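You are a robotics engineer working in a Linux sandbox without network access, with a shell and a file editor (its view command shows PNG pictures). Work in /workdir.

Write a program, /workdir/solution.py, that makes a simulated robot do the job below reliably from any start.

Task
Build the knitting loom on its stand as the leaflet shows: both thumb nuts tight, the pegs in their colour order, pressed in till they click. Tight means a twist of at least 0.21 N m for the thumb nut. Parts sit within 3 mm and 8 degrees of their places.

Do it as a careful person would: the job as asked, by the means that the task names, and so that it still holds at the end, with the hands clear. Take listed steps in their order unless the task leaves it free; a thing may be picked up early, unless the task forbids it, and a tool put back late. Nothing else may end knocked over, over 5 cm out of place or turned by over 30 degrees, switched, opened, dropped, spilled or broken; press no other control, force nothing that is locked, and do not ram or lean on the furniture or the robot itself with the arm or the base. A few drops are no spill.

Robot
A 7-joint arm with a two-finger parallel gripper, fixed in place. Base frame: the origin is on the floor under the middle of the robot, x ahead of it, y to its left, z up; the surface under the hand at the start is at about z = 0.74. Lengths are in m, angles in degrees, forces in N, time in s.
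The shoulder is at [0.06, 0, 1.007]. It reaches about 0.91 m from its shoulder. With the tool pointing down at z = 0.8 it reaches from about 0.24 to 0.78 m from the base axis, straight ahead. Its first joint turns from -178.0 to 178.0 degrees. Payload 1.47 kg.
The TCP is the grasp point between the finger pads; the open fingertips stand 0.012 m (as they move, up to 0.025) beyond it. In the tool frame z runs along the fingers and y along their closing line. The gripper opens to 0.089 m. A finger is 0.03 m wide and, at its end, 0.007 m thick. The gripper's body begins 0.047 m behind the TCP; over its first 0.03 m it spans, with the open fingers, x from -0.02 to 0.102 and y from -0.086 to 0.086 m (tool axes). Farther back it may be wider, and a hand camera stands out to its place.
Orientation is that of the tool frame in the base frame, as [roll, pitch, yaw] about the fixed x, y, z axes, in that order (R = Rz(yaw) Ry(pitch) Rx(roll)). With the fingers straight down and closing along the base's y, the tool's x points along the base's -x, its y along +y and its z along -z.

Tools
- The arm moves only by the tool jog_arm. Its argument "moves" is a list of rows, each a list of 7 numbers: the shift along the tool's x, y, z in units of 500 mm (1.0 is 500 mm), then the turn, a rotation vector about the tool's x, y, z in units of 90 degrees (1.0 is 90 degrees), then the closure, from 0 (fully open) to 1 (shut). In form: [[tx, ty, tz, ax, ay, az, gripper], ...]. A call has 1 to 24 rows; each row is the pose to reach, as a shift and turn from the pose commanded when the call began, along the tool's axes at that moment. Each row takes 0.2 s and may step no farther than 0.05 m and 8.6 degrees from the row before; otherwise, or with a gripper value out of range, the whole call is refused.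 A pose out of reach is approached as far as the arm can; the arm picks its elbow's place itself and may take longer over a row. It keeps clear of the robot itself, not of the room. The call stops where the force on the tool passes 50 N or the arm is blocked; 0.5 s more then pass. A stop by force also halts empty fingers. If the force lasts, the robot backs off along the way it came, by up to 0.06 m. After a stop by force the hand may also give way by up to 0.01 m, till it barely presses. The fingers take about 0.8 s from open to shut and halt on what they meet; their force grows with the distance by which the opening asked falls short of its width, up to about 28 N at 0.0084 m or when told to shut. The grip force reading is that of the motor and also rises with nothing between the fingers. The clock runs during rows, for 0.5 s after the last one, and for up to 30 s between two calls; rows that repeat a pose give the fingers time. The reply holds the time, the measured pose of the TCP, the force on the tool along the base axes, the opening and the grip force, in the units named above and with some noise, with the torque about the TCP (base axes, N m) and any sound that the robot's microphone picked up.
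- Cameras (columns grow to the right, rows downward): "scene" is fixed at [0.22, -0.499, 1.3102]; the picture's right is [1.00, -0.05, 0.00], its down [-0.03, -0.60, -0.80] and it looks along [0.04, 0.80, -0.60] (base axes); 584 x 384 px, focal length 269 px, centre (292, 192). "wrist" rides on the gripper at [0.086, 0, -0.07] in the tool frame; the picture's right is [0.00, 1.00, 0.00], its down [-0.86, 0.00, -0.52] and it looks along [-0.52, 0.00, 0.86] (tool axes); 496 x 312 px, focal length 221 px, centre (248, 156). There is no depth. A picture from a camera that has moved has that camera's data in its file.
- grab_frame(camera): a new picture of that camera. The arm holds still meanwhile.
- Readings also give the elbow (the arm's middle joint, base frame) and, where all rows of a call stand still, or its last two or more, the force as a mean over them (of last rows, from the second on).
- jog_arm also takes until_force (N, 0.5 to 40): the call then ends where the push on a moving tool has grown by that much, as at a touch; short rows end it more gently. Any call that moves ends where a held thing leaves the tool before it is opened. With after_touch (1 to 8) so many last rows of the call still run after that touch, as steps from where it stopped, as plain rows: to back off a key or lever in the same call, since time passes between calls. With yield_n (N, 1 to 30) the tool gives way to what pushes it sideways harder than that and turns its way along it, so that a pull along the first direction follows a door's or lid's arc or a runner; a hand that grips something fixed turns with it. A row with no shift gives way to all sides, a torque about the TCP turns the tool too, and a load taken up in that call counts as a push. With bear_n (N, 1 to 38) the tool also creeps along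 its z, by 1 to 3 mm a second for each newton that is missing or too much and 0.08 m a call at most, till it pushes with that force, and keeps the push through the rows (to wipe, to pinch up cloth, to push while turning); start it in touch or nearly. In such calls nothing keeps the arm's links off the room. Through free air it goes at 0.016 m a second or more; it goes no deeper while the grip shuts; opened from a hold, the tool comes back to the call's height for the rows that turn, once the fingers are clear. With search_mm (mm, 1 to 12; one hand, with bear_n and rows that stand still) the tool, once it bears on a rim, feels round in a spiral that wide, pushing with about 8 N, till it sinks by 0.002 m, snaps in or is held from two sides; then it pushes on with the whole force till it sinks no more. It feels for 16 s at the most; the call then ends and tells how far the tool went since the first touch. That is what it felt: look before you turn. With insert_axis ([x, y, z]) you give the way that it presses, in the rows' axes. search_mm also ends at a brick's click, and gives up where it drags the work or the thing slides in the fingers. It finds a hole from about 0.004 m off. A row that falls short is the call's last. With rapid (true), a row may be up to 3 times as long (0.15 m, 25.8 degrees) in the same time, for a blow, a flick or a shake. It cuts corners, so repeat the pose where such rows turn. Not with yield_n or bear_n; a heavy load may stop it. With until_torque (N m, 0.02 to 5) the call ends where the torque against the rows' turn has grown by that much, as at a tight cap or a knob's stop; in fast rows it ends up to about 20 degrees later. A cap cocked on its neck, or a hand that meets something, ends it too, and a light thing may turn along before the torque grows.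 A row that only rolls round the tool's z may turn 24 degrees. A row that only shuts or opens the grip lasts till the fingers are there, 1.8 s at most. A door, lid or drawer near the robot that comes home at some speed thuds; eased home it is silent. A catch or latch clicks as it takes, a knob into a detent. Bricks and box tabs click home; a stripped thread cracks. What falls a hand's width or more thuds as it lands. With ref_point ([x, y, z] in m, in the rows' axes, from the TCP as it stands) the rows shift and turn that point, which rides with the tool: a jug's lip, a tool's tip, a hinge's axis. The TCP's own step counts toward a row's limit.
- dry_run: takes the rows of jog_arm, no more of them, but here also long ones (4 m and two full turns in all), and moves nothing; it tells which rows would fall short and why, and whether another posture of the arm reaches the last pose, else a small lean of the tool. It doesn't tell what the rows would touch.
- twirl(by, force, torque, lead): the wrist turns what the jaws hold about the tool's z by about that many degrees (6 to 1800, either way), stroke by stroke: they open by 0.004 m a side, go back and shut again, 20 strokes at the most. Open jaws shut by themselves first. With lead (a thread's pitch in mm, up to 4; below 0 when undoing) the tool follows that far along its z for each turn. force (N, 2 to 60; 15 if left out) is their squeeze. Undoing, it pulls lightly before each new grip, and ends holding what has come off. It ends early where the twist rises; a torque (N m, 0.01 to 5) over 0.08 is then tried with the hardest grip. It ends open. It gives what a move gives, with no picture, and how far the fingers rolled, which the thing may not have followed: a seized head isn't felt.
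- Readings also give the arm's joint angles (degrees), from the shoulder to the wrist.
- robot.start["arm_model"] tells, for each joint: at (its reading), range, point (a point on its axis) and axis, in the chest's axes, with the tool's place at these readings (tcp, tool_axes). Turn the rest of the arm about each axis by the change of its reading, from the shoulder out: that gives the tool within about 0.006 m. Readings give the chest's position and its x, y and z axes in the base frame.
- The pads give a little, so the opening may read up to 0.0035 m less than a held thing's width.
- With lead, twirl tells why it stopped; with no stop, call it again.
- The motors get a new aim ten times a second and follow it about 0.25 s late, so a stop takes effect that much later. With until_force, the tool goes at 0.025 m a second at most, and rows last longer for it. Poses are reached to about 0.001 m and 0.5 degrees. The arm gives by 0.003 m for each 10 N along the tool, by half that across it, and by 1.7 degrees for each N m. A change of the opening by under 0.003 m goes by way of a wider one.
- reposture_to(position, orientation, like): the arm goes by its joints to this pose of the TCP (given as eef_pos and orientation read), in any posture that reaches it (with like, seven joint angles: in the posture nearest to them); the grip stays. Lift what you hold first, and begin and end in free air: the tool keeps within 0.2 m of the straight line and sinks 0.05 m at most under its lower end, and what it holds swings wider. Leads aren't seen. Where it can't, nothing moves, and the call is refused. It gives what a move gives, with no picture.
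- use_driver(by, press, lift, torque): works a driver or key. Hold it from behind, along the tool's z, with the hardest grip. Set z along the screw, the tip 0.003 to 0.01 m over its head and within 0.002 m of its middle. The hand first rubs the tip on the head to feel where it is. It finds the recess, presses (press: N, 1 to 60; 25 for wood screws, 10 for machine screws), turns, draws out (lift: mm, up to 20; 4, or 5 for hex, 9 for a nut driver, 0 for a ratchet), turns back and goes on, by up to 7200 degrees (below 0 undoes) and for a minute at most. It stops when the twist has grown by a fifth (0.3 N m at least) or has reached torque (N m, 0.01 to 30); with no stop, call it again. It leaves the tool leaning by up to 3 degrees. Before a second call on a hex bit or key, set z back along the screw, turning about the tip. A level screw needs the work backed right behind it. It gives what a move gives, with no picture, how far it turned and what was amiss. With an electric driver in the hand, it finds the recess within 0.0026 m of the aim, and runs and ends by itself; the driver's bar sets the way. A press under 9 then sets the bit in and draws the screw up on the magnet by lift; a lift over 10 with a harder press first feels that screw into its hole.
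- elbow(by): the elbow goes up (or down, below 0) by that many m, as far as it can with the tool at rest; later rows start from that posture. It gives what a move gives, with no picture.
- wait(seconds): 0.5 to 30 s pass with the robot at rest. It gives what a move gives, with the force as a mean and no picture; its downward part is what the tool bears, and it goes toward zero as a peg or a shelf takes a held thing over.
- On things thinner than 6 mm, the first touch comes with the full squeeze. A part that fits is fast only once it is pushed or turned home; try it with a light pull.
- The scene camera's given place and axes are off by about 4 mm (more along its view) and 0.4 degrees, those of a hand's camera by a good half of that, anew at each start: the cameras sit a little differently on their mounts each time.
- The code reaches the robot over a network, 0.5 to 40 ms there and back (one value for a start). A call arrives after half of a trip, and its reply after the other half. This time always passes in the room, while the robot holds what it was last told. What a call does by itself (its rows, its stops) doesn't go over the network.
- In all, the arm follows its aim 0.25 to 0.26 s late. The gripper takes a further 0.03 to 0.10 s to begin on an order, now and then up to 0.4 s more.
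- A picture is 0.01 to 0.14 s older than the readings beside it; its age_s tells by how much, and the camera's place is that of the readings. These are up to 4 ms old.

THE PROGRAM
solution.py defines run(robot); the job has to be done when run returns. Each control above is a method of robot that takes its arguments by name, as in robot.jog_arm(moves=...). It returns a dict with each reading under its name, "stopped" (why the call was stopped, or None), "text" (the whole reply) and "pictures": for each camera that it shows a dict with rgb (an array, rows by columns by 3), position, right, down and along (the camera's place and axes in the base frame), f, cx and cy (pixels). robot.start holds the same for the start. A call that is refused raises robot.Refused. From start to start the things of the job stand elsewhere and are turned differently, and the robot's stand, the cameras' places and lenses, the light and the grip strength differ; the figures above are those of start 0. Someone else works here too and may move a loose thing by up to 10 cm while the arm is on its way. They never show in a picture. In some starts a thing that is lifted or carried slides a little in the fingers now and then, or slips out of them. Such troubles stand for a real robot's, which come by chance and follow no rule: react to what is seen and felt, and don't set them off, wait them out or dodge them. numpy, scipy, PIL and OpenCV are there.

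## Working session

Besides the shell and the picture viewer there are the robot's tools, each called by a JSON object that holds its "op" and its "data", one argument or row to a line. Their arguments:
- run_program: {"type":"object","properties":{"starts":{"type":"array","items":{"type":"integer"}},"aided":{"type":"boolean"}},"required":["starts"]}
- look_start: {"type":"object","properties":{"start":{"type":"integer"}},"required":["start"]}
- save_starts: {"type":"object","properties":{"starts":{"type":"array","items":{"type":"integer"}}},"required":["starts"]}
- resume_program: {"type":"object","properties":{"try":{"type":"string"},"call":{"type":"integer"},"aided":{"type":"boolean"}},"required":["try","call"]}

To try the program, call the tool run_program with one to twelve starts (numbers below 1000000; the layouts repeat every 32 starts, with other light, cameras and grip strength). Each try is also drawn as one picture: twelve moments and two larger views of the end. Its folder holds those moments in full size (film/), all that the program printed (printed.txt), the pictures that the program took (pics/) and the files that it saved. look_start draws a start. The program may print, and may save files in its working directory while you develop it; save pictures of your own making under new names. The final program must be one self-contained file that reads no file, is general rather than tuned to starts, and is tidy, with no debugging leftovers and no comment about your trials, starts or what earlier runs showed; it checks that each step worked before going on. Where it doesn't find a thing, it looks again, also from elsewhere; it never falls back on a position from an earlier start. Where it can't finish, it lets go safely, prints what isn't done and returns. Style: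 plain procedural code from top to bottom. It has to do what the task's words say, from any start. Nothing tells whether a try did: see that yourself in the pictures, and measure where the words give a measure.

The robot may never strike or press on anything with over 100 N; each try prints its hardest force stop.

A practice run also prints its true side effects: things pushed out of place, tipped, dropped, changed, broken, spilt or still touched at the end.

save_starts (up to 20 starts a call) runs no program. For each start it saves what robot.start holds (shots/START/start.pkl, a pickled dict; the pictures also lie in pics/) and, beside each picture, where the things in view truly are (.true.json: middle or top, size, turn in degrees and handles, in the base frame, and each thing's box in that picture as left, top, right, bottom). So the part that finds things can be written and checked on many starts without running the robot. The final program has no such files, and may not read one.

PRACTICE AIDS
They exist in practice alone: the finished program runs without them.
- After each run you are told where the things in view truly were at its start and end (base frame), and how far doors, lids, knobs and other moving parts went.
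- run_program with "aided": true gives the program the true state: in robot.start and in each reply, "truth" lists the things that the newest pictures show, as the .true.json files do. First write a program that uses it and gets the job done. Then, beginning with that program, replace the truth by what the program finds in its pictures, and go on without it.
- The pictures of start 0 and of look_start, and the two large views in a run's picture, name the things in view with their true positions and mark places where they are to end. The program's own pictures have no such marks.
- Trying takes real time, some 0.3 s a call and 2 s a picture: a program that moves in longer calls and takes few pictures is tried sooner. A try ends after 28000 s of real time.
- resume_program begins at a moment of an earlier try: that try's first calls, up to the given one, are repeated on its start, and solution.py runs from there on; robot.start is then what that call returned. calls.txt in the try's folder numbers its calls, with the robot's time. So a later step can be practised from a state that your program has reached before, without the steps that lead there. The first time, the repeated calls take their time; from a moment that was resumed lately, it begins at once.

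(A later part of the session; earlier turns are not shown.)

```bash
cd /workdir && wc -l src/*.py && ls runs | tail -5
```

```text
   137 src/a_head.py
   134 src/b_room.py
   214 src/c_arm.py
   128 src/d_cam.py
    96 src/e_cal.py
   406 src/f_find.py
   188 src/g_look.py
   324 src/h_plan.py
   345 src/i_do.py
   136 src/j_run.py
    43 src/z_dev.py
  2151 total
036_start229
036_start236
036_start249
036_start254
x17_start46
```

```bash
cd /workdir && cat src/a_head.py src/b_room.py src/c_arm.py
```

```text
"""Builds the knitting loom: sleeves, ring, thumb nuts, then the pegs in the leaflet's colour order.

Lengths are in m and angles in degrees. The board frame lies on the table under the middle of the
mat, with u toward the peg racks and v toward the leaflet. A part has a place "p" (the middle of its
lower end as built in) and axes "R" (the third runs from that end to its top).
"""
import functools
import itertools
import re

import cv2
import numpy as np
from scipy import ndimage
from scipy.optimize import least_squares
from scipy.spatial.transform import Rotation

UP = np.array([0.0, 0.0, 1.0])
FULL_OPENING = 0.0888
PAD_HALF = 0.015
WRIST_REACH = 0.73
CAMERA_AT = np.array([0.086, 0.0, -0.07])
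CAMERA_AXES = np.array([[0.0, 1.0, 0.0], [-0.85564, 0.0, -0.51758], [-0.51758, 0.0, 0.85564]])

# The kit. Heights on the board count from the table, those of the loom from the stand's top.
MAT_TOP = 0.009
MAT_CHROMA = np.array([0.052, 0.065])
RACK_TOP = 0.022
STAND_TOP = 0.0265
RACK_ROWS = -0.075 + 0.056 * np.arange(4)
RACK_HOLES = np.array([[0.182 + 0.048 * i, v, RACK_TOP] for v in RACK_ROWS for i in range(3)])
ROD_OFFSET = 0.105
ROD_LENGTH = 0.0875
RING_HEIGHT = 0.014
PEG_ANGLES = np.radians(15 + 30 * np.arange(12))
PEG_HOLES = np.stack([0.055 * np.cos(PEG_ANGLES), 0.055 * np.sin(PEG_ANGLES), np.full(12, RING_HEIGHT)], 1)
PIN_DEPTH = 0.010
PEG_HEAD = 0.041  # the height of a peg's widest part
THREAD_LENGTH = 0.0073
THREAD_PITCH = 1.25  # mm
NUT_TORQUE = 0.3  # N m
COLOURS = ("pink", "teal", "yellow")
STEPS = [("sleeve", "wood"), ("ring", "wood"), ("nut", "yellow")] + [("peg", colour) for colour in COLOURS]
PANEL_AT = np.array([0.134, 0.049, 0.0])  # the leaflet's view from above, on its page
PANEL_SCALE = 0.462

# Round parts as convex pieces, each a list of (height, radius).
PROFILE = {
    "peg": [[(0.0, 0.0022), (0.002, 0.003), (0.010, 0.003)],
            [(0.010, 0.0055), (0.036, 0.0055)],
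            [(0.036, 0.0055), (0.041, 0.007), (0.0445, 0.0055), (0.047, 0.002)]],
    "sleeve": [[(0.0, 0.010), (0.055, 0.010)]],
    "nut": [[(0.0, 0.0075), (0.005, 0.0075)], [(0.005, 0.014), (0.014, 0.014)]],
    "rod": [[(0.0, 0.004), (ROD_LENGTH, 0.004)]],
}
LENGTH = {kind: pieces[-1][-1][0] for kind, pieces in PROFILE.items()}
SPACE = {"space": 0.035, "ring space": 0.12}
LEAST_MATCH = {"sleeve": 0.55, "ring": 0.68, "nut": 0.3, "peg": 0.3}  # of a built-in part with its picture

# Holds: how high the fingertips stand on a part gripped from above; heights and leans for other grips.
TIPS_AT = {"peg": (0.016, 0.028), "sleeve": (0.028, 0.040), "nut": (0.004, 0.006)}
GRIP_AT = {"peg": (0.017, 0.025, 0.040), "sleeve": (0.012, 0.028, 0.043), "nut": (0.0095,)}
LEANS = [side * lean for lean in (15, 30, 45, 60, 70, 90, 110, 120, 135, 150) for side in (1, -1)]
LEAN_COST = {"peg": 10, "sleeve": 90, "nut": 70, "ring": 0}
WIDE_GAP, NARROW_GAP, LEAVE_GAP = 0.010, 0.005, 0.008  # how much wider than a part the fingers open
PUSH_OPENING = 0.007
MOVE_COST = 50
GOOD_ENOUGH = 160

# The first pictures: the board's (u, v) that each aims at, the camera's place from there, and the way of its top.
SURVEY = [((-0.29, -0.02), (0, -0.02, 0.25), None), ((-0.10, -0.11), (0, 0, 0.23), None),
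          ((0.06, -0.11), (0, 0, 0.23), None), ((0.22, -0.11), (0, 0, 0.23), None),
          ((0.23, 0.0), (0.08, -0.05, 0.16), 20), ((0.34, -0.02), (0.02, 0, 0.24), None),
          ((0.27, 0.14), (0, -0.02, 0.23), 90), ((0.21, 0.01), (-0.08, 0, 0.17), 170),
          ((0.23, -0.02), (0, -0.15, 0.2), 130), ((0.11, 0.15), (0, -0.03, 0.23), 90),
          ((-0.12, 0.10), (0, -0.02, 0.25), None)]

ARM = {}     # the arm's model
NOW = {}     # the latest readings, the commanded pose and what is held
ROOM = {}    # where the board, the stand and the leaflet are, and the hand camera's mounting error
PARTS = []   # the loose and the built-in parts


class Trouble(Exception):
    """A step did not work out."""


class GiveUp(Exception):
    """The job can't be finished."""


# ---------------------------------------------------------------- geometry

def unit(v):
    v = np.asarray(v, float)
    return v / np.maximum(np.linalg.norm(v, axis=-1, keepdims=True), 1e-12)


def turn(axis, degrees):
    return Rotation.from_rotvec(np.radians(np.asarray(degrees, float))[..., None] * np.asarray(axis, float)).as_matrix()


def angle(a, b):
    return np.degrees(np.arccos(np.clip((unit(a) * unit(b)).sum(-1), -1, 1)))


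def bearing(v):
    return np.degrees(np.arctan2(v[..., 1], v[..., 0]))


def axes_along(axis):
    """Axes whose third is the given one and whose second is level."""
    z = unit(axis)
    y = unit(np.cross(UP, z) + [0, 1e-9, 0])
    return np.stack([np.cross(y, z), y, z], -1)


def grid(*ranges):
    return np.stack(np.meshgrid(*ranges, indexing="ij"), -1).reshape(-1, len(ranges))


def placed(thing, local):
    return thing["p"] + np.asarray(local, float) @ thing["R"].T


def within(thing, points):
    return (np.asarray(points, float) - thing["p"]) @ thing["R"]


def middle(part):
    return placed(part, [0, 0, LENGTH.get(part["kind"], RING_HEIGHT) / 2])


def outward(point):
    """The level direction from the shoulder to a point."""
    return unit((point - ARM["points"][0]) * [1, 1, 0])


# ---------------------------------------------------------------- what the arm may run into

def solid(thing, centre, half, corner=0.0, bore=0.0, floor=False):
    """A box in a thing's axes, with rounded upright edges and maybe a bore. Fingers may all but touch a floor."""
    return {"p": placed(thing, centre), "R": thing["R"], "half": np.array(half, float),
            "corner": corner, "bore": bore, "floor": floor}


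def column(thing, x, y, low, high, radius, bore=0.0):
    return solid(thing, [x, y, (low + high) / 2], [radius, radius, (high - low) / 2], radius, bore)


def distance(body, points):
    local = np.abs(within(body, points))
    x, y = (local[..., :2] - body["half"][:2] + body["corner"]).T
    flat = np.hypot(np.maximum(x, 0), np.maximum(y, 0)) + np.minimum(np.maximum(x, y), 0) - body["corner"]
    if body["bore"]:
        flat = np.maximum(flat, body["bore"] - np.hypot(local[..., 0], local[..., 1]).T)
    tall = local[..., 2].T - body["half"][2]
    return (np.hypot(np.maximum(flat, 0), np.maximum(tall, 0)) + np.minimum(np.maximum(flat, tall), 0)).T


def part_solids(part):
    if part["kind"] == "ring":
        h = RING_HEIGHT / 2
        return [column(part, 0, 0, 0, RING_HEIGHT, 0.069, 0.040)] + [
            solid(part, [side * 0.09, 0, h], [0.030, 0.014, h], 0.013) for side in (-1, 1)]
    return [column(part, 0, 0, piece[0][0], piece[-1][0], max(r for _, r in piece)) for piece in PROFILE[part["kind"]]]


def furniture():
    """Table, mat, racks, pins and stand."""
    board, stand = ROOM["board"], ROOM["stand"]
    h = (STAND_TOP - MAT_TOP) / 2
    return ([solid(board, [0, 0.2, -0.4], [0.8, 0.4, 0.4], floor=True),
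             solid(board, [0.002, 0, 0], [0.31, 0.14, MAT_TOP], floor=True),
             solid(board, [0.002, 0, 0], [0.31, 0.14, MAT_TOP - 0.005]),
             solid(stand, [0, 0, -h], [0.13, 0.075, h], 0.035, floor=True),
             solid(stand, [0, 0, -h - 0.005], [0.13, 0.075, h], 0.035)]
            + [solid(board, [0.23, v, 0], [0.06, 0.012, RACK_TOP]) for v in RACK_ROWS]
            + [column(board, side * 0.105, -0.095, 0, RACK_TOP, 0.003) for side in (-1, 1)]
            + [column(stand, side * ROD_OFFSET, 0, 0, ROD_LENGTH, 0.004) for side in (-1, 1)])


def obstacles(*but):
    board, page = ROOM["board"], ROOM["page"]
    doubt = page["doubt"]
    bodies = furniture() + [
        solid(page, [0, 0.10, -0.1], [0.21 + 5 * doubt, 0.20 + doubt, 0.1 + doubt]),
        solid(board, [0, 0.56, 0], [2, 0.2, 2]),
        solid(board, [-0.78, 0.2, 0], [0.2, 0.5, 2]),
        solid(board, [0.88, 0.2, 0], [0.2, 0.5, 2]),
        column({"p": ROOM["scene camera"], "R": np.eye(3)}, 0, 0, -0.03, 0.03, 0.03)]
    return bodies + [body for part in PARTS if not any(part is other for other in but) for body in part_solids(part)]


def reach_of_tips(opening):
    """How far the fingertips stand beyond the TCP."""
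    return np.sqrt(0.055 ** 2 - (0.035465 - (FULL_OPENING - opening) / 2) ** 2) - 0.030039


def balls(points, radius):
    return np.hstack([np.asarray(points, float), np.full((len(points), 1), radius)])


@functools.lru_cache(64)
def hand(opening):
    """Balls (x, y, z, radius) in the tool's axes that cover fingers, gripper, camera and last link."""
    across = np.linspace(-PAD_HALF, PAD_HALF, 7)
    boss = 0.0095 * turn([0, 1, 0], np.arange(-90, 91, 30))[:, :, 2] + [0, 0.0155, -0.017]
    finger = np.vstack([
        balls(grid(across, [0, 0.0072], [0]), 0),
        balls(grid([-PAD_HALF, PAD_HALF], [0, 0.0072], -0.005 * np.arange(1, 7)), 0),
        balls(grid(np.linspace(-0.0118, 0.0118, 5), [0.0037], -0.004 - 0.006 * np.arange(6)), 0.0037),
        balls(boss, 0),
        balls(grid([-0.005, 0, 0.005], [0.011], [-0.014, -0.021]), 0.0045),
        balls(grid([-0.008, 0, 0.008], [0.009], [-0.047]), 0.009),
        balls(grid([-0.004, 0.004], [0.008, 0.022], [-0.061]), 0.013),
        balls([[0, 0.034, -0.070]], 0.014)])
    finger[:, 1:3] += [opening / 2, reach_of_tips(opening)]
    link = (finger[-1, 1:3] + [0.035, -0.0895]) / 2
    finger = np.vstack([finger, [0, *link, 0.022]])
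    return np.vstack([
        finger, finger * [1, -1, 1, 1],
        balls(grid([-0.016, 0.016], [-0.036, -0.012, 0.012, 0.036], [-0.056]), 0.011),
        balls(grid([0], [-0.026, 0, 0.026], [-0.070]), 0.026),
        balls(grid([0], [-0.022, 0.022], [-0.095, -0.125]), 0.043),
        balls(grid([-0.042], [-0.007, 0.007], [-0.098, -0.118]), 0.020),
        balls([[0.0925, 0, -0.081]], 0.023),
        balls(np.linspace([0.042, 0, -0.120], [0.075, 0, -0.094], 3), 0.012),
        balls(grid([0], [0], [-0.16, -0.195, -0.23, -0.26]), 0.054)])


def part_balls(part):
    """Balls in a part's own axes that cover it."""
    if part["kind"] == "ring":
        arms = grid([-0.105, -0.08, 0.08, 0.105], [-0.007, 0.007], [0])
        return balls(np.vstack([PEG_HOLES * [0.9, 0.9, 0], PEG_HOLES * [1.1, 1.1, 0], arms]) + [0, 0, 0.007], 0.009)
    if part["kind"] == "nut":
        return balls([[0, 0, 0.007]], 0.015)
    radius = max(r for _, r in PROFILE[part["kind"]][-1])
    return balls(grid([0], [0], np.linspace(radius / 2, LENGTH[part["kind"]] - radius / 2, 6)), radius)


def spread(shape, p, R):
    """The balls of a shape at each of several poses."""
    centres = p[:, None] + shape[:, :3] @ R.transpose(0, 2, 1)
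    return np.concatenate([centres, np.broadcast_to(shape[:, 3:], (*centres.shape[:2], 1))], 2)


def clearance(shapes, bodies, enough=0.02):
    """For each row of balls, the least gap to any of the bodies."""
    gaps = np.full(len(shapes), enough)
    small = shapes[0, :, 3] < 0.005
    for group in (shapes[:, small], shapes[:, ~small]):
        if group.size == 0:
            continue
        low, high = ((group[..., :3] + side * (group[..., 3:] + enough)).T.astype(np.float32, order="C") for side in (-1, 1))
        lowest, highest = low.min((1, 2)), high.max((1, 2))
        for body in bodies:
            extent = np.abs(body["R"]) @ body["half"]
            least, most = (body["p"] - extent).tolist(), (body["p"] + extent).tolist()
            if (lowest > most).any() or (highest < least).any():
                continue
            ball, row = np.nonzero((low[0] < most[0]) & (high[0] > least[0]) & (low[1] < most[1])
                                   & (high[1] > least[1]) & (low[2] < most[2]) & (high[2] > least[2]))
            near = group[row, ball]
            gap = distance(body, near[:, :3]) - near[:, 3]
            if body["floor"]:
                gap[(gap > 0.0005) & (near[:, 3] < 0.005)] = enough
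            np.minimum.at(gaps, row, gap)
    return gaps


# ---------------------------------------------------------------- the arm

def learn_arm(start):
    model, chest = start["arm_model"], np.array(start["chest position"])
    limits = np.array(model["range"]) + [6, -6]
    limits[3, 0], limits[5] = 22, [-70, 145]
    ARM.update(at=np.array(model["at"]), limits=limits, points=model["point"] + chest, axes=unit(model["axis"]),
               tcp=model["tcp"] + chest, frame=np.array(model["tool_axes"]).T)


def forward(q):
    """The tool's places and axes, and the joints' points and axes, for rows of joint angles."""
    R, shift = np.tile(np.eye(3), (len(q), 1, 1)), np.zeros((len(q), 3))
    points, axes = [], []
    for j, (axis, point) in enumerate(zip(ARM["axes"], ARM["points"])):
        points.append(R @ point + shift)
        axes.append(R @ axis)
        R = R @ turn(axis, q[:, j] - ARM["at"][j])
        shift = points[-1] - R @ point
    return R @ ARM["tcp"] + shift, R @ ARM["frame"], np.stack(points, 1), np.stack(axes, 1)


def solve(p, R, q, steps=20):
    """Joint angles near q for rows of tool poses, the upper arm little twisted, and whether they get there."""
    low, high = ARM["limits"].T
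    for step in range(steps + 1):
        at, axes_at, points, axes = forward(q)
        left = R @ axes_at.transpose(0, 2, 1)
        spin = (left - left.transpose(0, 2, 1))[:, [2, 0, 1], [1, 2, 0]]
        spin = unit(spin) * np.arctan2(np.linalg.norm(spin, axis=1), np.trace(left, 0, 1, 2) - 1)[:, None]
        error = np.hstack([p - at, 0.3 * spin])
        if step == steps:
            return q, (np.linalg.norm(error, axis=1) < 0.001) & (np.abs(q[:, 6]) < high[6])
        jacobian = np.concatenate([np.cross(axes, at[:, None] - points), 0.3 * axes], 2)
        pull = np.radians(q) * [0, 0, -0.12, 0, 0, 0, 0] * (step < steps - 6)
        rest = error - np.einsum("nji,nj->ni", jacobian, pull)
        damped = jacobian.transpose(0, 2, 1) @ jacobian + 4e-4 * np.eye(6)
        change = pull + (jacobian @ np.linalg.solve(damped, rest[..., None]))[..., 0]
        q = q + np.degrees(change * np.minimum(1, 0.4 / (np.abs(change).max(1, keepdims=True) + 1e-9)))
        q = np.hstack([np.clip(q[:, :6], low[:6], high[:6]), (q[:, 6:] + 180) % 360 - 180])


def posture(p, R):
    q = np.tile([0.0, 20, 0, 90, 0, 70, 0], (len(p), 1))
    q[:, 0] = bearing(p - 0.25 * R[:, :, 2] - ARM["points"][0])
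    between = forward(q)[1].transpose(0, 2, 1) @ R
    q[:, 6] = np.degrees(np.arctan2(between[:, 1, 0] - between[:, 0, 1], between[:, 0, 0] + between[:, 1, 1]))
    return solve(p, R, q)


def awkwardness(q):
    """Grows for a twisted wrist and for a folded or stretched elbow."""
    return (0.5 * np.abs(q[:, 4]) + 0.3 * np.abs(q[:, 6])
            + 3 * np.maximum(q[:, 3] - 145, 0) + 3 * np.maximum(45 - q[:, 3], 0))


def arm_clearance(q, shape, bodies):
    """The least gap of the hand's shape and of the forearm, to the bodies and to the robot's own trunk."""
    p, R, points, _ = forward(q)
    share = np.linspace(0, 1, 5)[:, None]
    links = np.concatenate([points[:, 3, None] * share + points[:, 4, None] * (1 - share),
                            (points[:, 4] + p - 0.247 * R[:, :, 2])[:, None] / 2], 1)
    links = np.concatenate([links, np.full((*links.shape[:2], 1), 0.07)], 2)
    shapes = np.concatenate([spread(shape, p, R), links], 1)
    shoulder = {"p": ARM["points"][0], "R": np.eye(3)}
    trunk = [column(shoulder, 0, 0, -1.0, -0.25, 0.22), column(shoulder, 0, 0, -0.3, 0.06, 0.12)]
    return np.minimum(clearance(shapes, bodies), clearance(shapes[:, :-5], trunk))


def carried():
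    """The hand as it is now, with what it holds."""
    shape, held = hand(round(NOW["opening"], 3)), NOW["held"]
    if held is None:
        return shape
    return np.vstack([shape, spread(part_balls(held["part"]), held["p"][None], held["R"][None])[0]])


def postures_along(stops):
    return np.vstack([np.linspace(a, b, 3 + int(np.abs((b - a) * [2, 2, 2, 2, 1, 1, 0.5]).max() / 3))
                      for a, b in zip(stops, stops[1:])])


def near_edge(points):
    """How far points lie out toward the table's edges, from where a falling part is safe."""
    u, v, _ = within(ROOM["board"], points).T
    return np.maximum(np.abs(u) - 0.27, 0) + np.maximum(-0.06 - v, 0)


def effort(stops):
    """How far the joints turn along a row of postures, and more for each stop, most of all for a folded elbow.

    A part is best carried low and well inside the table's edges."""
    cost = np.linalg.norm(np.diff(stops, axis=0), axis=1).sum() + np.sum(20 + 8 * np.maximum(stops[:, 3] - 145, 0))
    if NOW["held"] is None:
        return cost
    path = forward(np.linspace(stops[:-1], stops[1:], 5).reshape(-1, 7))[0]
    return cost + 2000 * (path[:, 2] + 1.5 * near_edge(path)).max()


def route(goal):
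    """Postures between here and the goal such that straight joint moves through them touch nothing."""
    shape, bodies = carried(), obstacles(NOW["held"] and NOW["held"]["part"])
    ends = np.array([NOW["q"], goal])
    needed = min(0.016, arm_clearance(ends, shape, bodies).min() - 0.002)
    anchors = np.vstack([ends, ends.mean(0)])
    p, R = forward(anchors)[:2]
    ways = [[]]
    for rise, back in ((0.04, 0), (0.08, 0.02), (0.13, 0.06), (0.05, 0.12), (0.2, 0.15), (0.1, 0.2), (0.28, 0.25)):
        aims = p + rise * UP - back * outward(p)
        aims[2, 2] = max(aims[2, 2], aims[:2, 2].max())
        lifted = solve(aims, R, anchors, 12)[0]
        lifted[:, 3], lifted[:, 6] = np.minimum(lifted[:, 3], 155), anchors[:, 6]
        first, last, between = lifted
        ways += [[between], [first], [last], [first, last], [first, between, last]]
    first, last = (np.array([q[0] + q[2], -5, 0, 105, 0, 65, q[6]]) for q in ends)
    ways += [[(first + last) / 2], [first, last], [lifted[0], first, last, lifted[1]]]
    for stops in sorted((np.array([ends[0], *way, goal]) for way in ways), key=effort):
        if arm_clearance(postures_along(stops), shape, bodies).min() >= needed:
            return [stop for a, b in zip(stops, stops[1:]) for stop in legs(a, b)]
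    raise Trouble("there is no free way for the arm")


def legs(a, b):
    """Halves a joint move until the tool keeps near a straight line."""
    path = forward(np.linspace(a, b, 9))[0]
    astray = np.linalg.norm(path - np.linspace(path[0], path[-1], 9), axis=1).max()
    if astray < 0.13 and path[:, 2].min() > path[[0, -1], 2].min() - 0.03:
        return [b]
    return legs(a, (a + b) / 2) + legs((a + b) / 2, b)


def note(reply, aim=None):
    """Keeps a reply's readings. Without an aim, the arm is commanded to where it is."""
    NOW.update(reply=reply, p=np.array(reply["eef_pos"]), q=np.array(reply["joint angles"]),
               R=Rotation.from_euler("xyz", reply["orientation"], degrees=True).as_matrix(),
               opening=reply["gripper_width"])
    NOW["aim"], NOW["aim axes"] = aim or (NOW["p"], NOW["R"])
    NOW["clicked"] = NOW.get("clicked") or bool(re.search("heard.*(snap|click)", reply["text"]))
    return reply


def travel(robot, q, p, R):
    """Goes by the joints to a posture with that tool pose. A leg that the arm refuses is jogged slowly."""
    stops = route(q)
    poses = list(zip(*forward(np.array(stops))[:2]))[:-1] + [(p, R)]
    for stop, (place, axes) in zip(stops, poses):
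        angles = Rotation.from_matrix(axes).as_euler("xyz", degrees=True)
        try:
            reply = robot.reposture_to(position=place.tolist(), orientation=angles.tolist(), like=stop.tolist())
            note(reply, None if reply["stopped"] else (place, axes))
        except robot.Refused:
            log("refused", NOW["q"].round(), stop.round()) #dev
            for pose in [*zip(*forward(np.linspace(NOW["q"], stop, 5)[1:-1])[:2]), (place, axes)]:
                if not move(robot, *pose, until_force=10):
                    break
            st("jogged", place); log(NOW["q"].round()) #dev
        if np.linalg.norm(NOW["p"] - place) > (0.01 if place is p else 0.04):
            raise Trouble("the arm was stopped on its way")


def approach(robot, stance):
    """Travels to the start of a stance's way in. A stance that can't be got to is noted as failed."""
    try:
        travel(robot, stance["q"], stance["p"] + stance["way"], stance["R"])
    except Trouble:
        if NOW["held"]:
            check_grip()
        ROOM["failed"].append((stance["p"], stance["R"]))
        raise


def move(robot, p, R=None, opening=None, step=0.04, rest=0, **options):
    """Moves the tool on a straight line, and tells whether it got there unhindered."""
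    if opening is not None:
        NOW["grip"] = float(np.clip(1 - opening / FULL_OPENING, 0, 1))
    start, axes = NOW["aim"], NOW["aim axes"]
    R = axes if R is None else R
    shift, spin = (p - start) @ axes, Rotation.from_matrix(axes.T @ R).as_rotvec(degrees=True)
    count = int(max(1, np.ceil(np.linalg.norm(shift) / step), np.ceil(np.linalg.norm(spin) / 8)))
    if count + rest > 24:
        halfway = axes @ Rotation.from_rotvec(spin / 2, degrees=True).as_matrix()
        return (move(robot, (start + p) / 2, halfway, None, step, 0, **options)
                and move(robot, p, R, None, step, rest, **options))
    shares = np.minimum(np.arange(1, count + rest + 1) / count, 1)
    rows = [[*(share * shift / 0.5).tolist(), *(share * spin / 90).tolist(), NOW["grip"]] for share in shares]
    reply = robot.jog_arm(moves=rows, **options)
    free = not reply["stopped"] and "out of reach" not in reply["text"]
    note(reply, (np.array(p, float), R) if free else None)
    return free


def feel_down(robot):
    """Presses lightly straight down, and feels round in a spiral if the held part stands on an edge."""
    height = NOW["p"][2]
    move(robot, NOW["aim"] - 0.006 * UP, step=0.001, until_force=4)
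    st("again", None, height - NOW["p"][2]) #dev
    if NOW["p"][2] > height - 0.002:
        note(robot.jog_arm(moves=[[0] * 6 + [NOW["grip"]]] * 3, bear_n=6, search_mm=3,
                           insert_axis=(-UP @ NOW["aim axes"]).tolist()))


def set_opening(robot, opening):
    move(robot, NOW["aim"], opening=opening, rest=1)


def servo(robot, p):
    """Makes up for what the arm falls short of a near point by."""
    for _ in range(4):
        error = p - NOW["p"]
        if np.linalg.norm(error * [1, 1, 0.7]) < 0.0006 or np.linalg.norm(NOW["reply"]["ft_force"]) > 4:
            return
        move(robot, NOW["aim"] + 0.7 * error)
```

```bash
cd /workdir && cat src/d_cam.py src/e_cal.py
```

```text
# ---------------------------------------------------------------- pictures

def project(view, points):
    local = (np.asarray(points) - view["position"]) @ view["axes"].T
    return view["centre"] + view["f"] * local[..., :2] / np.maximum(local[..., 2:], 1e-3)


def rays(view, pixels):
    flat = (np.asarray(pixels, float) - view["centre"]) / view["f"]
    return unit(flat @ view["axes"][:2] + view["axes"][2])


def on_plane(view, pixels, point, normal=UP):
    ways = rays(view, pixels)
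    return view["position"] + ways * ((point - view["position"]) @ normal / (ways @ normal))[..., None]


def sample(image, pixels):
    """The image's values at an array of pixel places; 0 outside."""
    flat = np.clip(pixels, -9, 9999).astype(np.float32).reshape(-1, 2)
    rows = np.resize(flat, (len(flat) // 1024 + 1, 1024, 2))
    values = cv2.remap(image, rows[..., 0], rows[..., 1], cv2.INTER_LINEAR)
    return values.reshape(-1, *image.shape[2:])[:len(flat)].reshape(*pixels.shape[:-1], *image.shape[2:])


def as_view(picture):
    return {"rgb": picture["rgb"].astype(np.float32), "f": picture["f"], "position": np.array(picture["position"]),
            "centre": np.array([picture["cx"], picture["cy"]]) - 0.5,
            "axes": np.array([picture["right"], picture["down"], picture["along"]])}


def find_stand_roughly(view):
    """The stand's pose from the red-brown patch of its size in a picture, or None."""
    xs, ys = np.arange(-0.3, 1.0, 0.004), np.arange(-0.9, 0.9, 0.004)
    seen = sample(view["rgb"], project(view, grid(xs, ys, [0.74 + STAND_TOP]))).reshape(len(xs), len(ys), 3)
    tints, usual = -np.diff(np.log(seen + 4)), np.median(-np.diff(np.log(view["rgb"] + 4)), (0, 1))
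    red, yellow = np.moveaxis(tints - usual, -1, 0)
    best, stand = 0.07, None
    for least in (0.10, 0.13, 0.16, 0.19, 0.23, 0.28):
        mask = ((red > least) & (red > 0.9 * yellow) & (seen[..., 0] > 46)).astype(np.uint8)
        mask = cv2.morphologyEx(cv2.morphologyEx(mask, cv2.MORPH_CLOSE, np.ones((3, 3))), cv2.MORPH_OPEN, np.ones((7, 7)))
        for contour in cv2.findContours(mask, cv2.RETR_EXTERNAL, cv2.CHAIN_APPROX_NONE)[0]:
            (j, i), size, slant = cv2.minAreaRect(contour)
            hollow = 1 - cv2.contourArea(contour) / (size[0] * size[1] + 1)
            misfit = abs(max(size) * 0.004 - 0.26) + abs(min(size) * 0.004 - 0.15) + 0.05 * hollow
            if misfit < best:
                p = np.array([xs[0] + i * 0.004, ys[0] + j * 0.004, 0.74 + STAND_TOP])
                R = turn(UP, (90 if size[0] >= size[1] else 0) - slant)
                best, stand = misfit, {"p": p, "R": R if R[:, 1] @ outward(p) > 0 else R @ turn(UP, 180)}
    return stand


def page_at(u, v, yaw, doubt):
    """The leaflet's printed face: x to the right and y up the page from the middle of its lower edge."""
    board = ROOM["board"]
    return {"p": placed(board, [u, v, 0]), "R": board["R"] @ turn(UP, yaw) @ turn([1, 0, 0], 63), "doubt": doubt}


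def aim_camera(robot, target, offset, side=None):
    """Brings the hand camera to target + offset, or nearer the robot if it must, facing the target.

    The picture's top points about along side, or wherever the arm has least to travel."""
    shape, bodies = carried(), obstacles(NOW["held"] and NOW["held"]["part"])
    for back, rise in ((0, 0), (0.03, 0.02), (0.07, 0.03), (0.12, 0.04), (0.18, 0.06), (0.26, 0.08)):
        eye = target + offset - back * outward(target) + rise * UP
        R = axes_along(target - eye) @ turn(UP, np.arange(0, 360, 15)) @ CAMERA_AXES
        p = eye - R @ CAMERA_AT
        q, fine = posture(p, R)
        fine &= arm_clearance(q, shape, bodies) > 0.018
        cost = np.abs(q - NOW["q"]).max(1) + awkwardness(q)
        if side is not None:
            cost += 5 * angle(-R @ CAMERA_AXES[1], side)
        for k in sorted(np.flatnonzero(fine), key=lambda k: cost[k])[:3]:
            try:
                return travel(robot, q[k], p[k], R[k])
            except Trouble:
                continue
    raise Trouble("the camera can't be brought to a view")


def shadow(view, shape):
    """The pixels that a row of balls covers."""
    mask = np.zeros(view["rgb"].shape[:2], np.uint8)
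    depth = (shape[:, :3] - view["position"]) @ view["axes"][2]
    for pixel, radius, far in zip(project(view, shape[:, :3]), shape[:, 3], depth):
        if far > radius + 0.01:
            stretch = np.hypot(1, min(1, np.linalg.norm(pixel - view["centre"]) / view["f"]))
            size = stretch * view["f"] * (radius + 0.002) / np.sqrt(far ** 2 - radius ** 2)
            cv2.circle(mask, np.round(pixel).astype(int).tolist(), int(size + 2), 1, -1)
    return mask


def take_picture(robot):
    """A picture of the hand camera; "open" is 1 where the hand doesn't hide the room."""
    note(robot.wait(seconds=0.5), (NOW["aim"], NOW["aim axes"]))
    view = as_view(robot.grab_frame(camera="wrist")["pictures"]["wrist"])
    view["tool"] = {"p": NOW["p"], "R": NOW["R"]}
    view["open"] = 1 - shadow(view, spread(carried(), NOW["p"][None], NOW["R"][None])[0]).astype(np.float32)
    return prepared(view) if "gains" in ROOM else view


def shows(view, points):
    """Which points the picture shows well, with some room around them."""
    room = cv2.erode(view["open"], np.ones((21, 21)), borderValue=0)
    near = np.linalg.norm(points - view["position"], axis=-1) < 0.4
    return (sample(room, project(view, points)) > 0.5) & near & (angle(view["position"] - points, UP) < 52)


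def cover(robot, views, points, most):
    """Takes more pictures until two show each of the points."""
    counts = sum(shows(view, points).astype(int) for view in views) + np.zeros(len(points), int)
    for _ in range(most):
        wanting = points[counts < 2]
        if len(wanting) == 0:
            break
        close = np.linalg.norm(wanting[:, None] - wanting, axis=2) < 0.11
        group = close[close.sum(1).argmax()]
        target = wanting[group].mean(0)
        others = [view["position"] for view in views if shows(view, target[None])[0]] or [target + outward(target)]
        try:
            aim_camera(robot, target, 0.24 * UP + 0.04 * unit((target - others[-1]) * [1, 1, 0]))
        except Trouble:
            counts[np.flatnonzero(counts < 2)[group]] = 2
            continue
        views.append(take_picture(robot))
        counts += shows(views[-1], points)


def find_bias(views):
    """The shift and turn, fixed in the room, by which the camera's stated pose differs from the tool's readings."""
    slopes = np.vstack([np.hstack([view["tool"]["R"], np.eye(3)]) for view in views])
    shifts = [view["position"] - placed(view["tool"], CAMERA_AT) for view in views]
    turns = Rotation.from_matrix([view["axes"].T @ CAMERA_AXES @ view["tool"]["R"].T for view in views]).as_rotvec()
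    return np.linalg.lstsq(slopes, np.column_stack([np.ravel(shifts), turns.ravel()]), rcond=None)[0][3:].T


def remounted(view, mount):
    """The view without that bias, and with the camera shifted and turned on its mount."""
    shift, spin = ROOM["bias"]
    axes = view["axes"] @ Rotation.from_rotvec(spin).as_matrix()
    return dict(view, position=view["position"] - shift + mount[:3] @ axes,
                axes=Rotation.from_rotvec(mount[3:]).as_matrix() @ axes)


def flatten(view, image, thing, corner, step, size):
    """The image as it lies on a plane of a thing's axes: columns go along x and rows along y, from a corner."""
    lens = np.array([[view["f"], 0, view["centre"][0]], [0, view["f"], view["centre"][1]], [0, 0, 1]])
    plane = np.column_stack([step * thing["R"][:, :2], placed(thing, corner) - view["position"]])
    return cv2.warpPerspective(image, lens @ view["axes"] @ plane, size, flags=cv2.INTER_LINEAR | cv2.WARP_INVERSE_MAP)


def find_holes(view, thing, centre, half, radius=0.003):
    """The pixels of the round dark holes in the wood, on a plane of a thing's axes around a centre."""
    step = 0.0005
    corner = np.asarray(centre) - [half, half, 0]
    red = flatten(view, view["rgb"][..., 0] * view["open"], thing, corner, step, [int(2 * half / step)] * 2)
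    k = int(2.3 * radius / step)
    r = np.hypot(*np.mgrid[-k:k + 1, -k:k + 1]) * step
    pattern = np.clip((r - radius) / 0.001 + 0.5, 0, 1).astype(np.float32)
    match = np.pad(cv2.matchTemplate(red, pattern, cv2.TM_CCOEFF_NORMED), k)
    found = []
    for i, j in zip(*np.nonzero((match > 0.7) & (match == cv2.dilate(match, np.ones((k, k)))))):
        window = np.s_[i - k:i + k + 1, j - k:j + k + 1]
        rim = red[window][(r > 1.6 * radius) & (r < 2.1 * radius)]
        wood, hole = np.median(rim), np.median(red[window][r < 0.5 * radius])
        if hole < 0.62 * wood and rim.min() > 0.65 * wood:
            weight = np.clip((0.8 * wood + 0.2 * hole - red[window]) / (0.5 * (wood - hole)), 0, 1) * (r < 1.7 * radius)
            down, across = ndimage.center_of_mass(weight)
            found.append(project(view, placed(thing, corner + step * np.array([j - k + across, i - k + down, 0]))))
    return np.reshape(found, (-1, 2))


def match_pattern(seen, pattern, yaws, tolerance):
    """The level pose that puts most of a pattern's points on seen ones, and how many those are."""
    best, pose = 0, None
    for yaw in yaws:
        turned = pattern @ turn(UP, yaw).T
        shifts = (seen[:, None] - turned).reshape(-1, 3)
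        apart = np.linalg.norm(shifts[:, None] - shifts, axis=2)
        votes = np.maximum(1 - (apart / tolerance) ** 2, 0)
        k = votes.sum(1).argmax()
        if votes[k].sum() > best:
            best, pose = votes[k].sum(), {"p": votes[k] @ shifts / votes[k].sum(), "R": turn(UP, yaw)}
    return pose, best


def pair_up(view, pixels, thing, pattern, tolerance):
    """The pattern's points and the pixels that show them."""
    seen = on_plane(view, pixels, placed(thing, pattern[0]), thing["R"][:, 2])
    apart = np.linalg.norm(seen[:, None] - placed(thing, pattern), axis=2)
    near = apart.min(1) < tolerance
    return pattern[apart.argmin(1)[near]], pixels[near]


def nudged(thing, change):
    """A pose shifted by change[:3] and turned by the rotation vector change[3:]."""
    return dict(thing, p=thing["p"] + change[:3], R=Rotation.from_rotvec(change[3:]).as_matrix() @ thing["R"])


def calibrate(views):
    """Finds the board's pose and the camera's mounting error from the racks' holes. Tells whether it could."""
    rough, ROOM["bias"] = ROOM["board"], find_bias(views)
    centre = RACK_HOLES.mean(0)
    holes = [find_holes(view, rough, centre, 0.15) for view in views]
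    seen = np.vstack([on_plane(view, pixels, placed(rough, centre)) for view, pixels in zip(views, holes)])
    if len(seen) < 30:
        return False
    board = match_pattern(seen, RACK_HOLES, bearing(rough["R"][:, 0]) + np.arange(-6, 7), 0.006)[0]
    pairs = [pair_up(view, pixels, board, RACK_HOLES, 0.008) for view, pixels in zip(views, holes)]

    def board_at(x):
        return nudged(board, np.r_[x[6:9], 0, 0, x[9]])

    def misfit(x):
        return np.concatenate([(project(remounted(view, x[:6]), placed(board_at(x), points)) - pixels).ravel()
                               for view, (points, pixels) in zip(views, pairs)])

    result = least_squares(misfit, np.zeros(10), loss="cauchy", f_scale=0.3, x_scale=0.001)
    if len(result.fun) < 60 or np.median(np.abs(result.fun)) > 0.4:
        return False
    ROOM.update(board=board_at(result.x), mount=result.x[:6])
    return True
```

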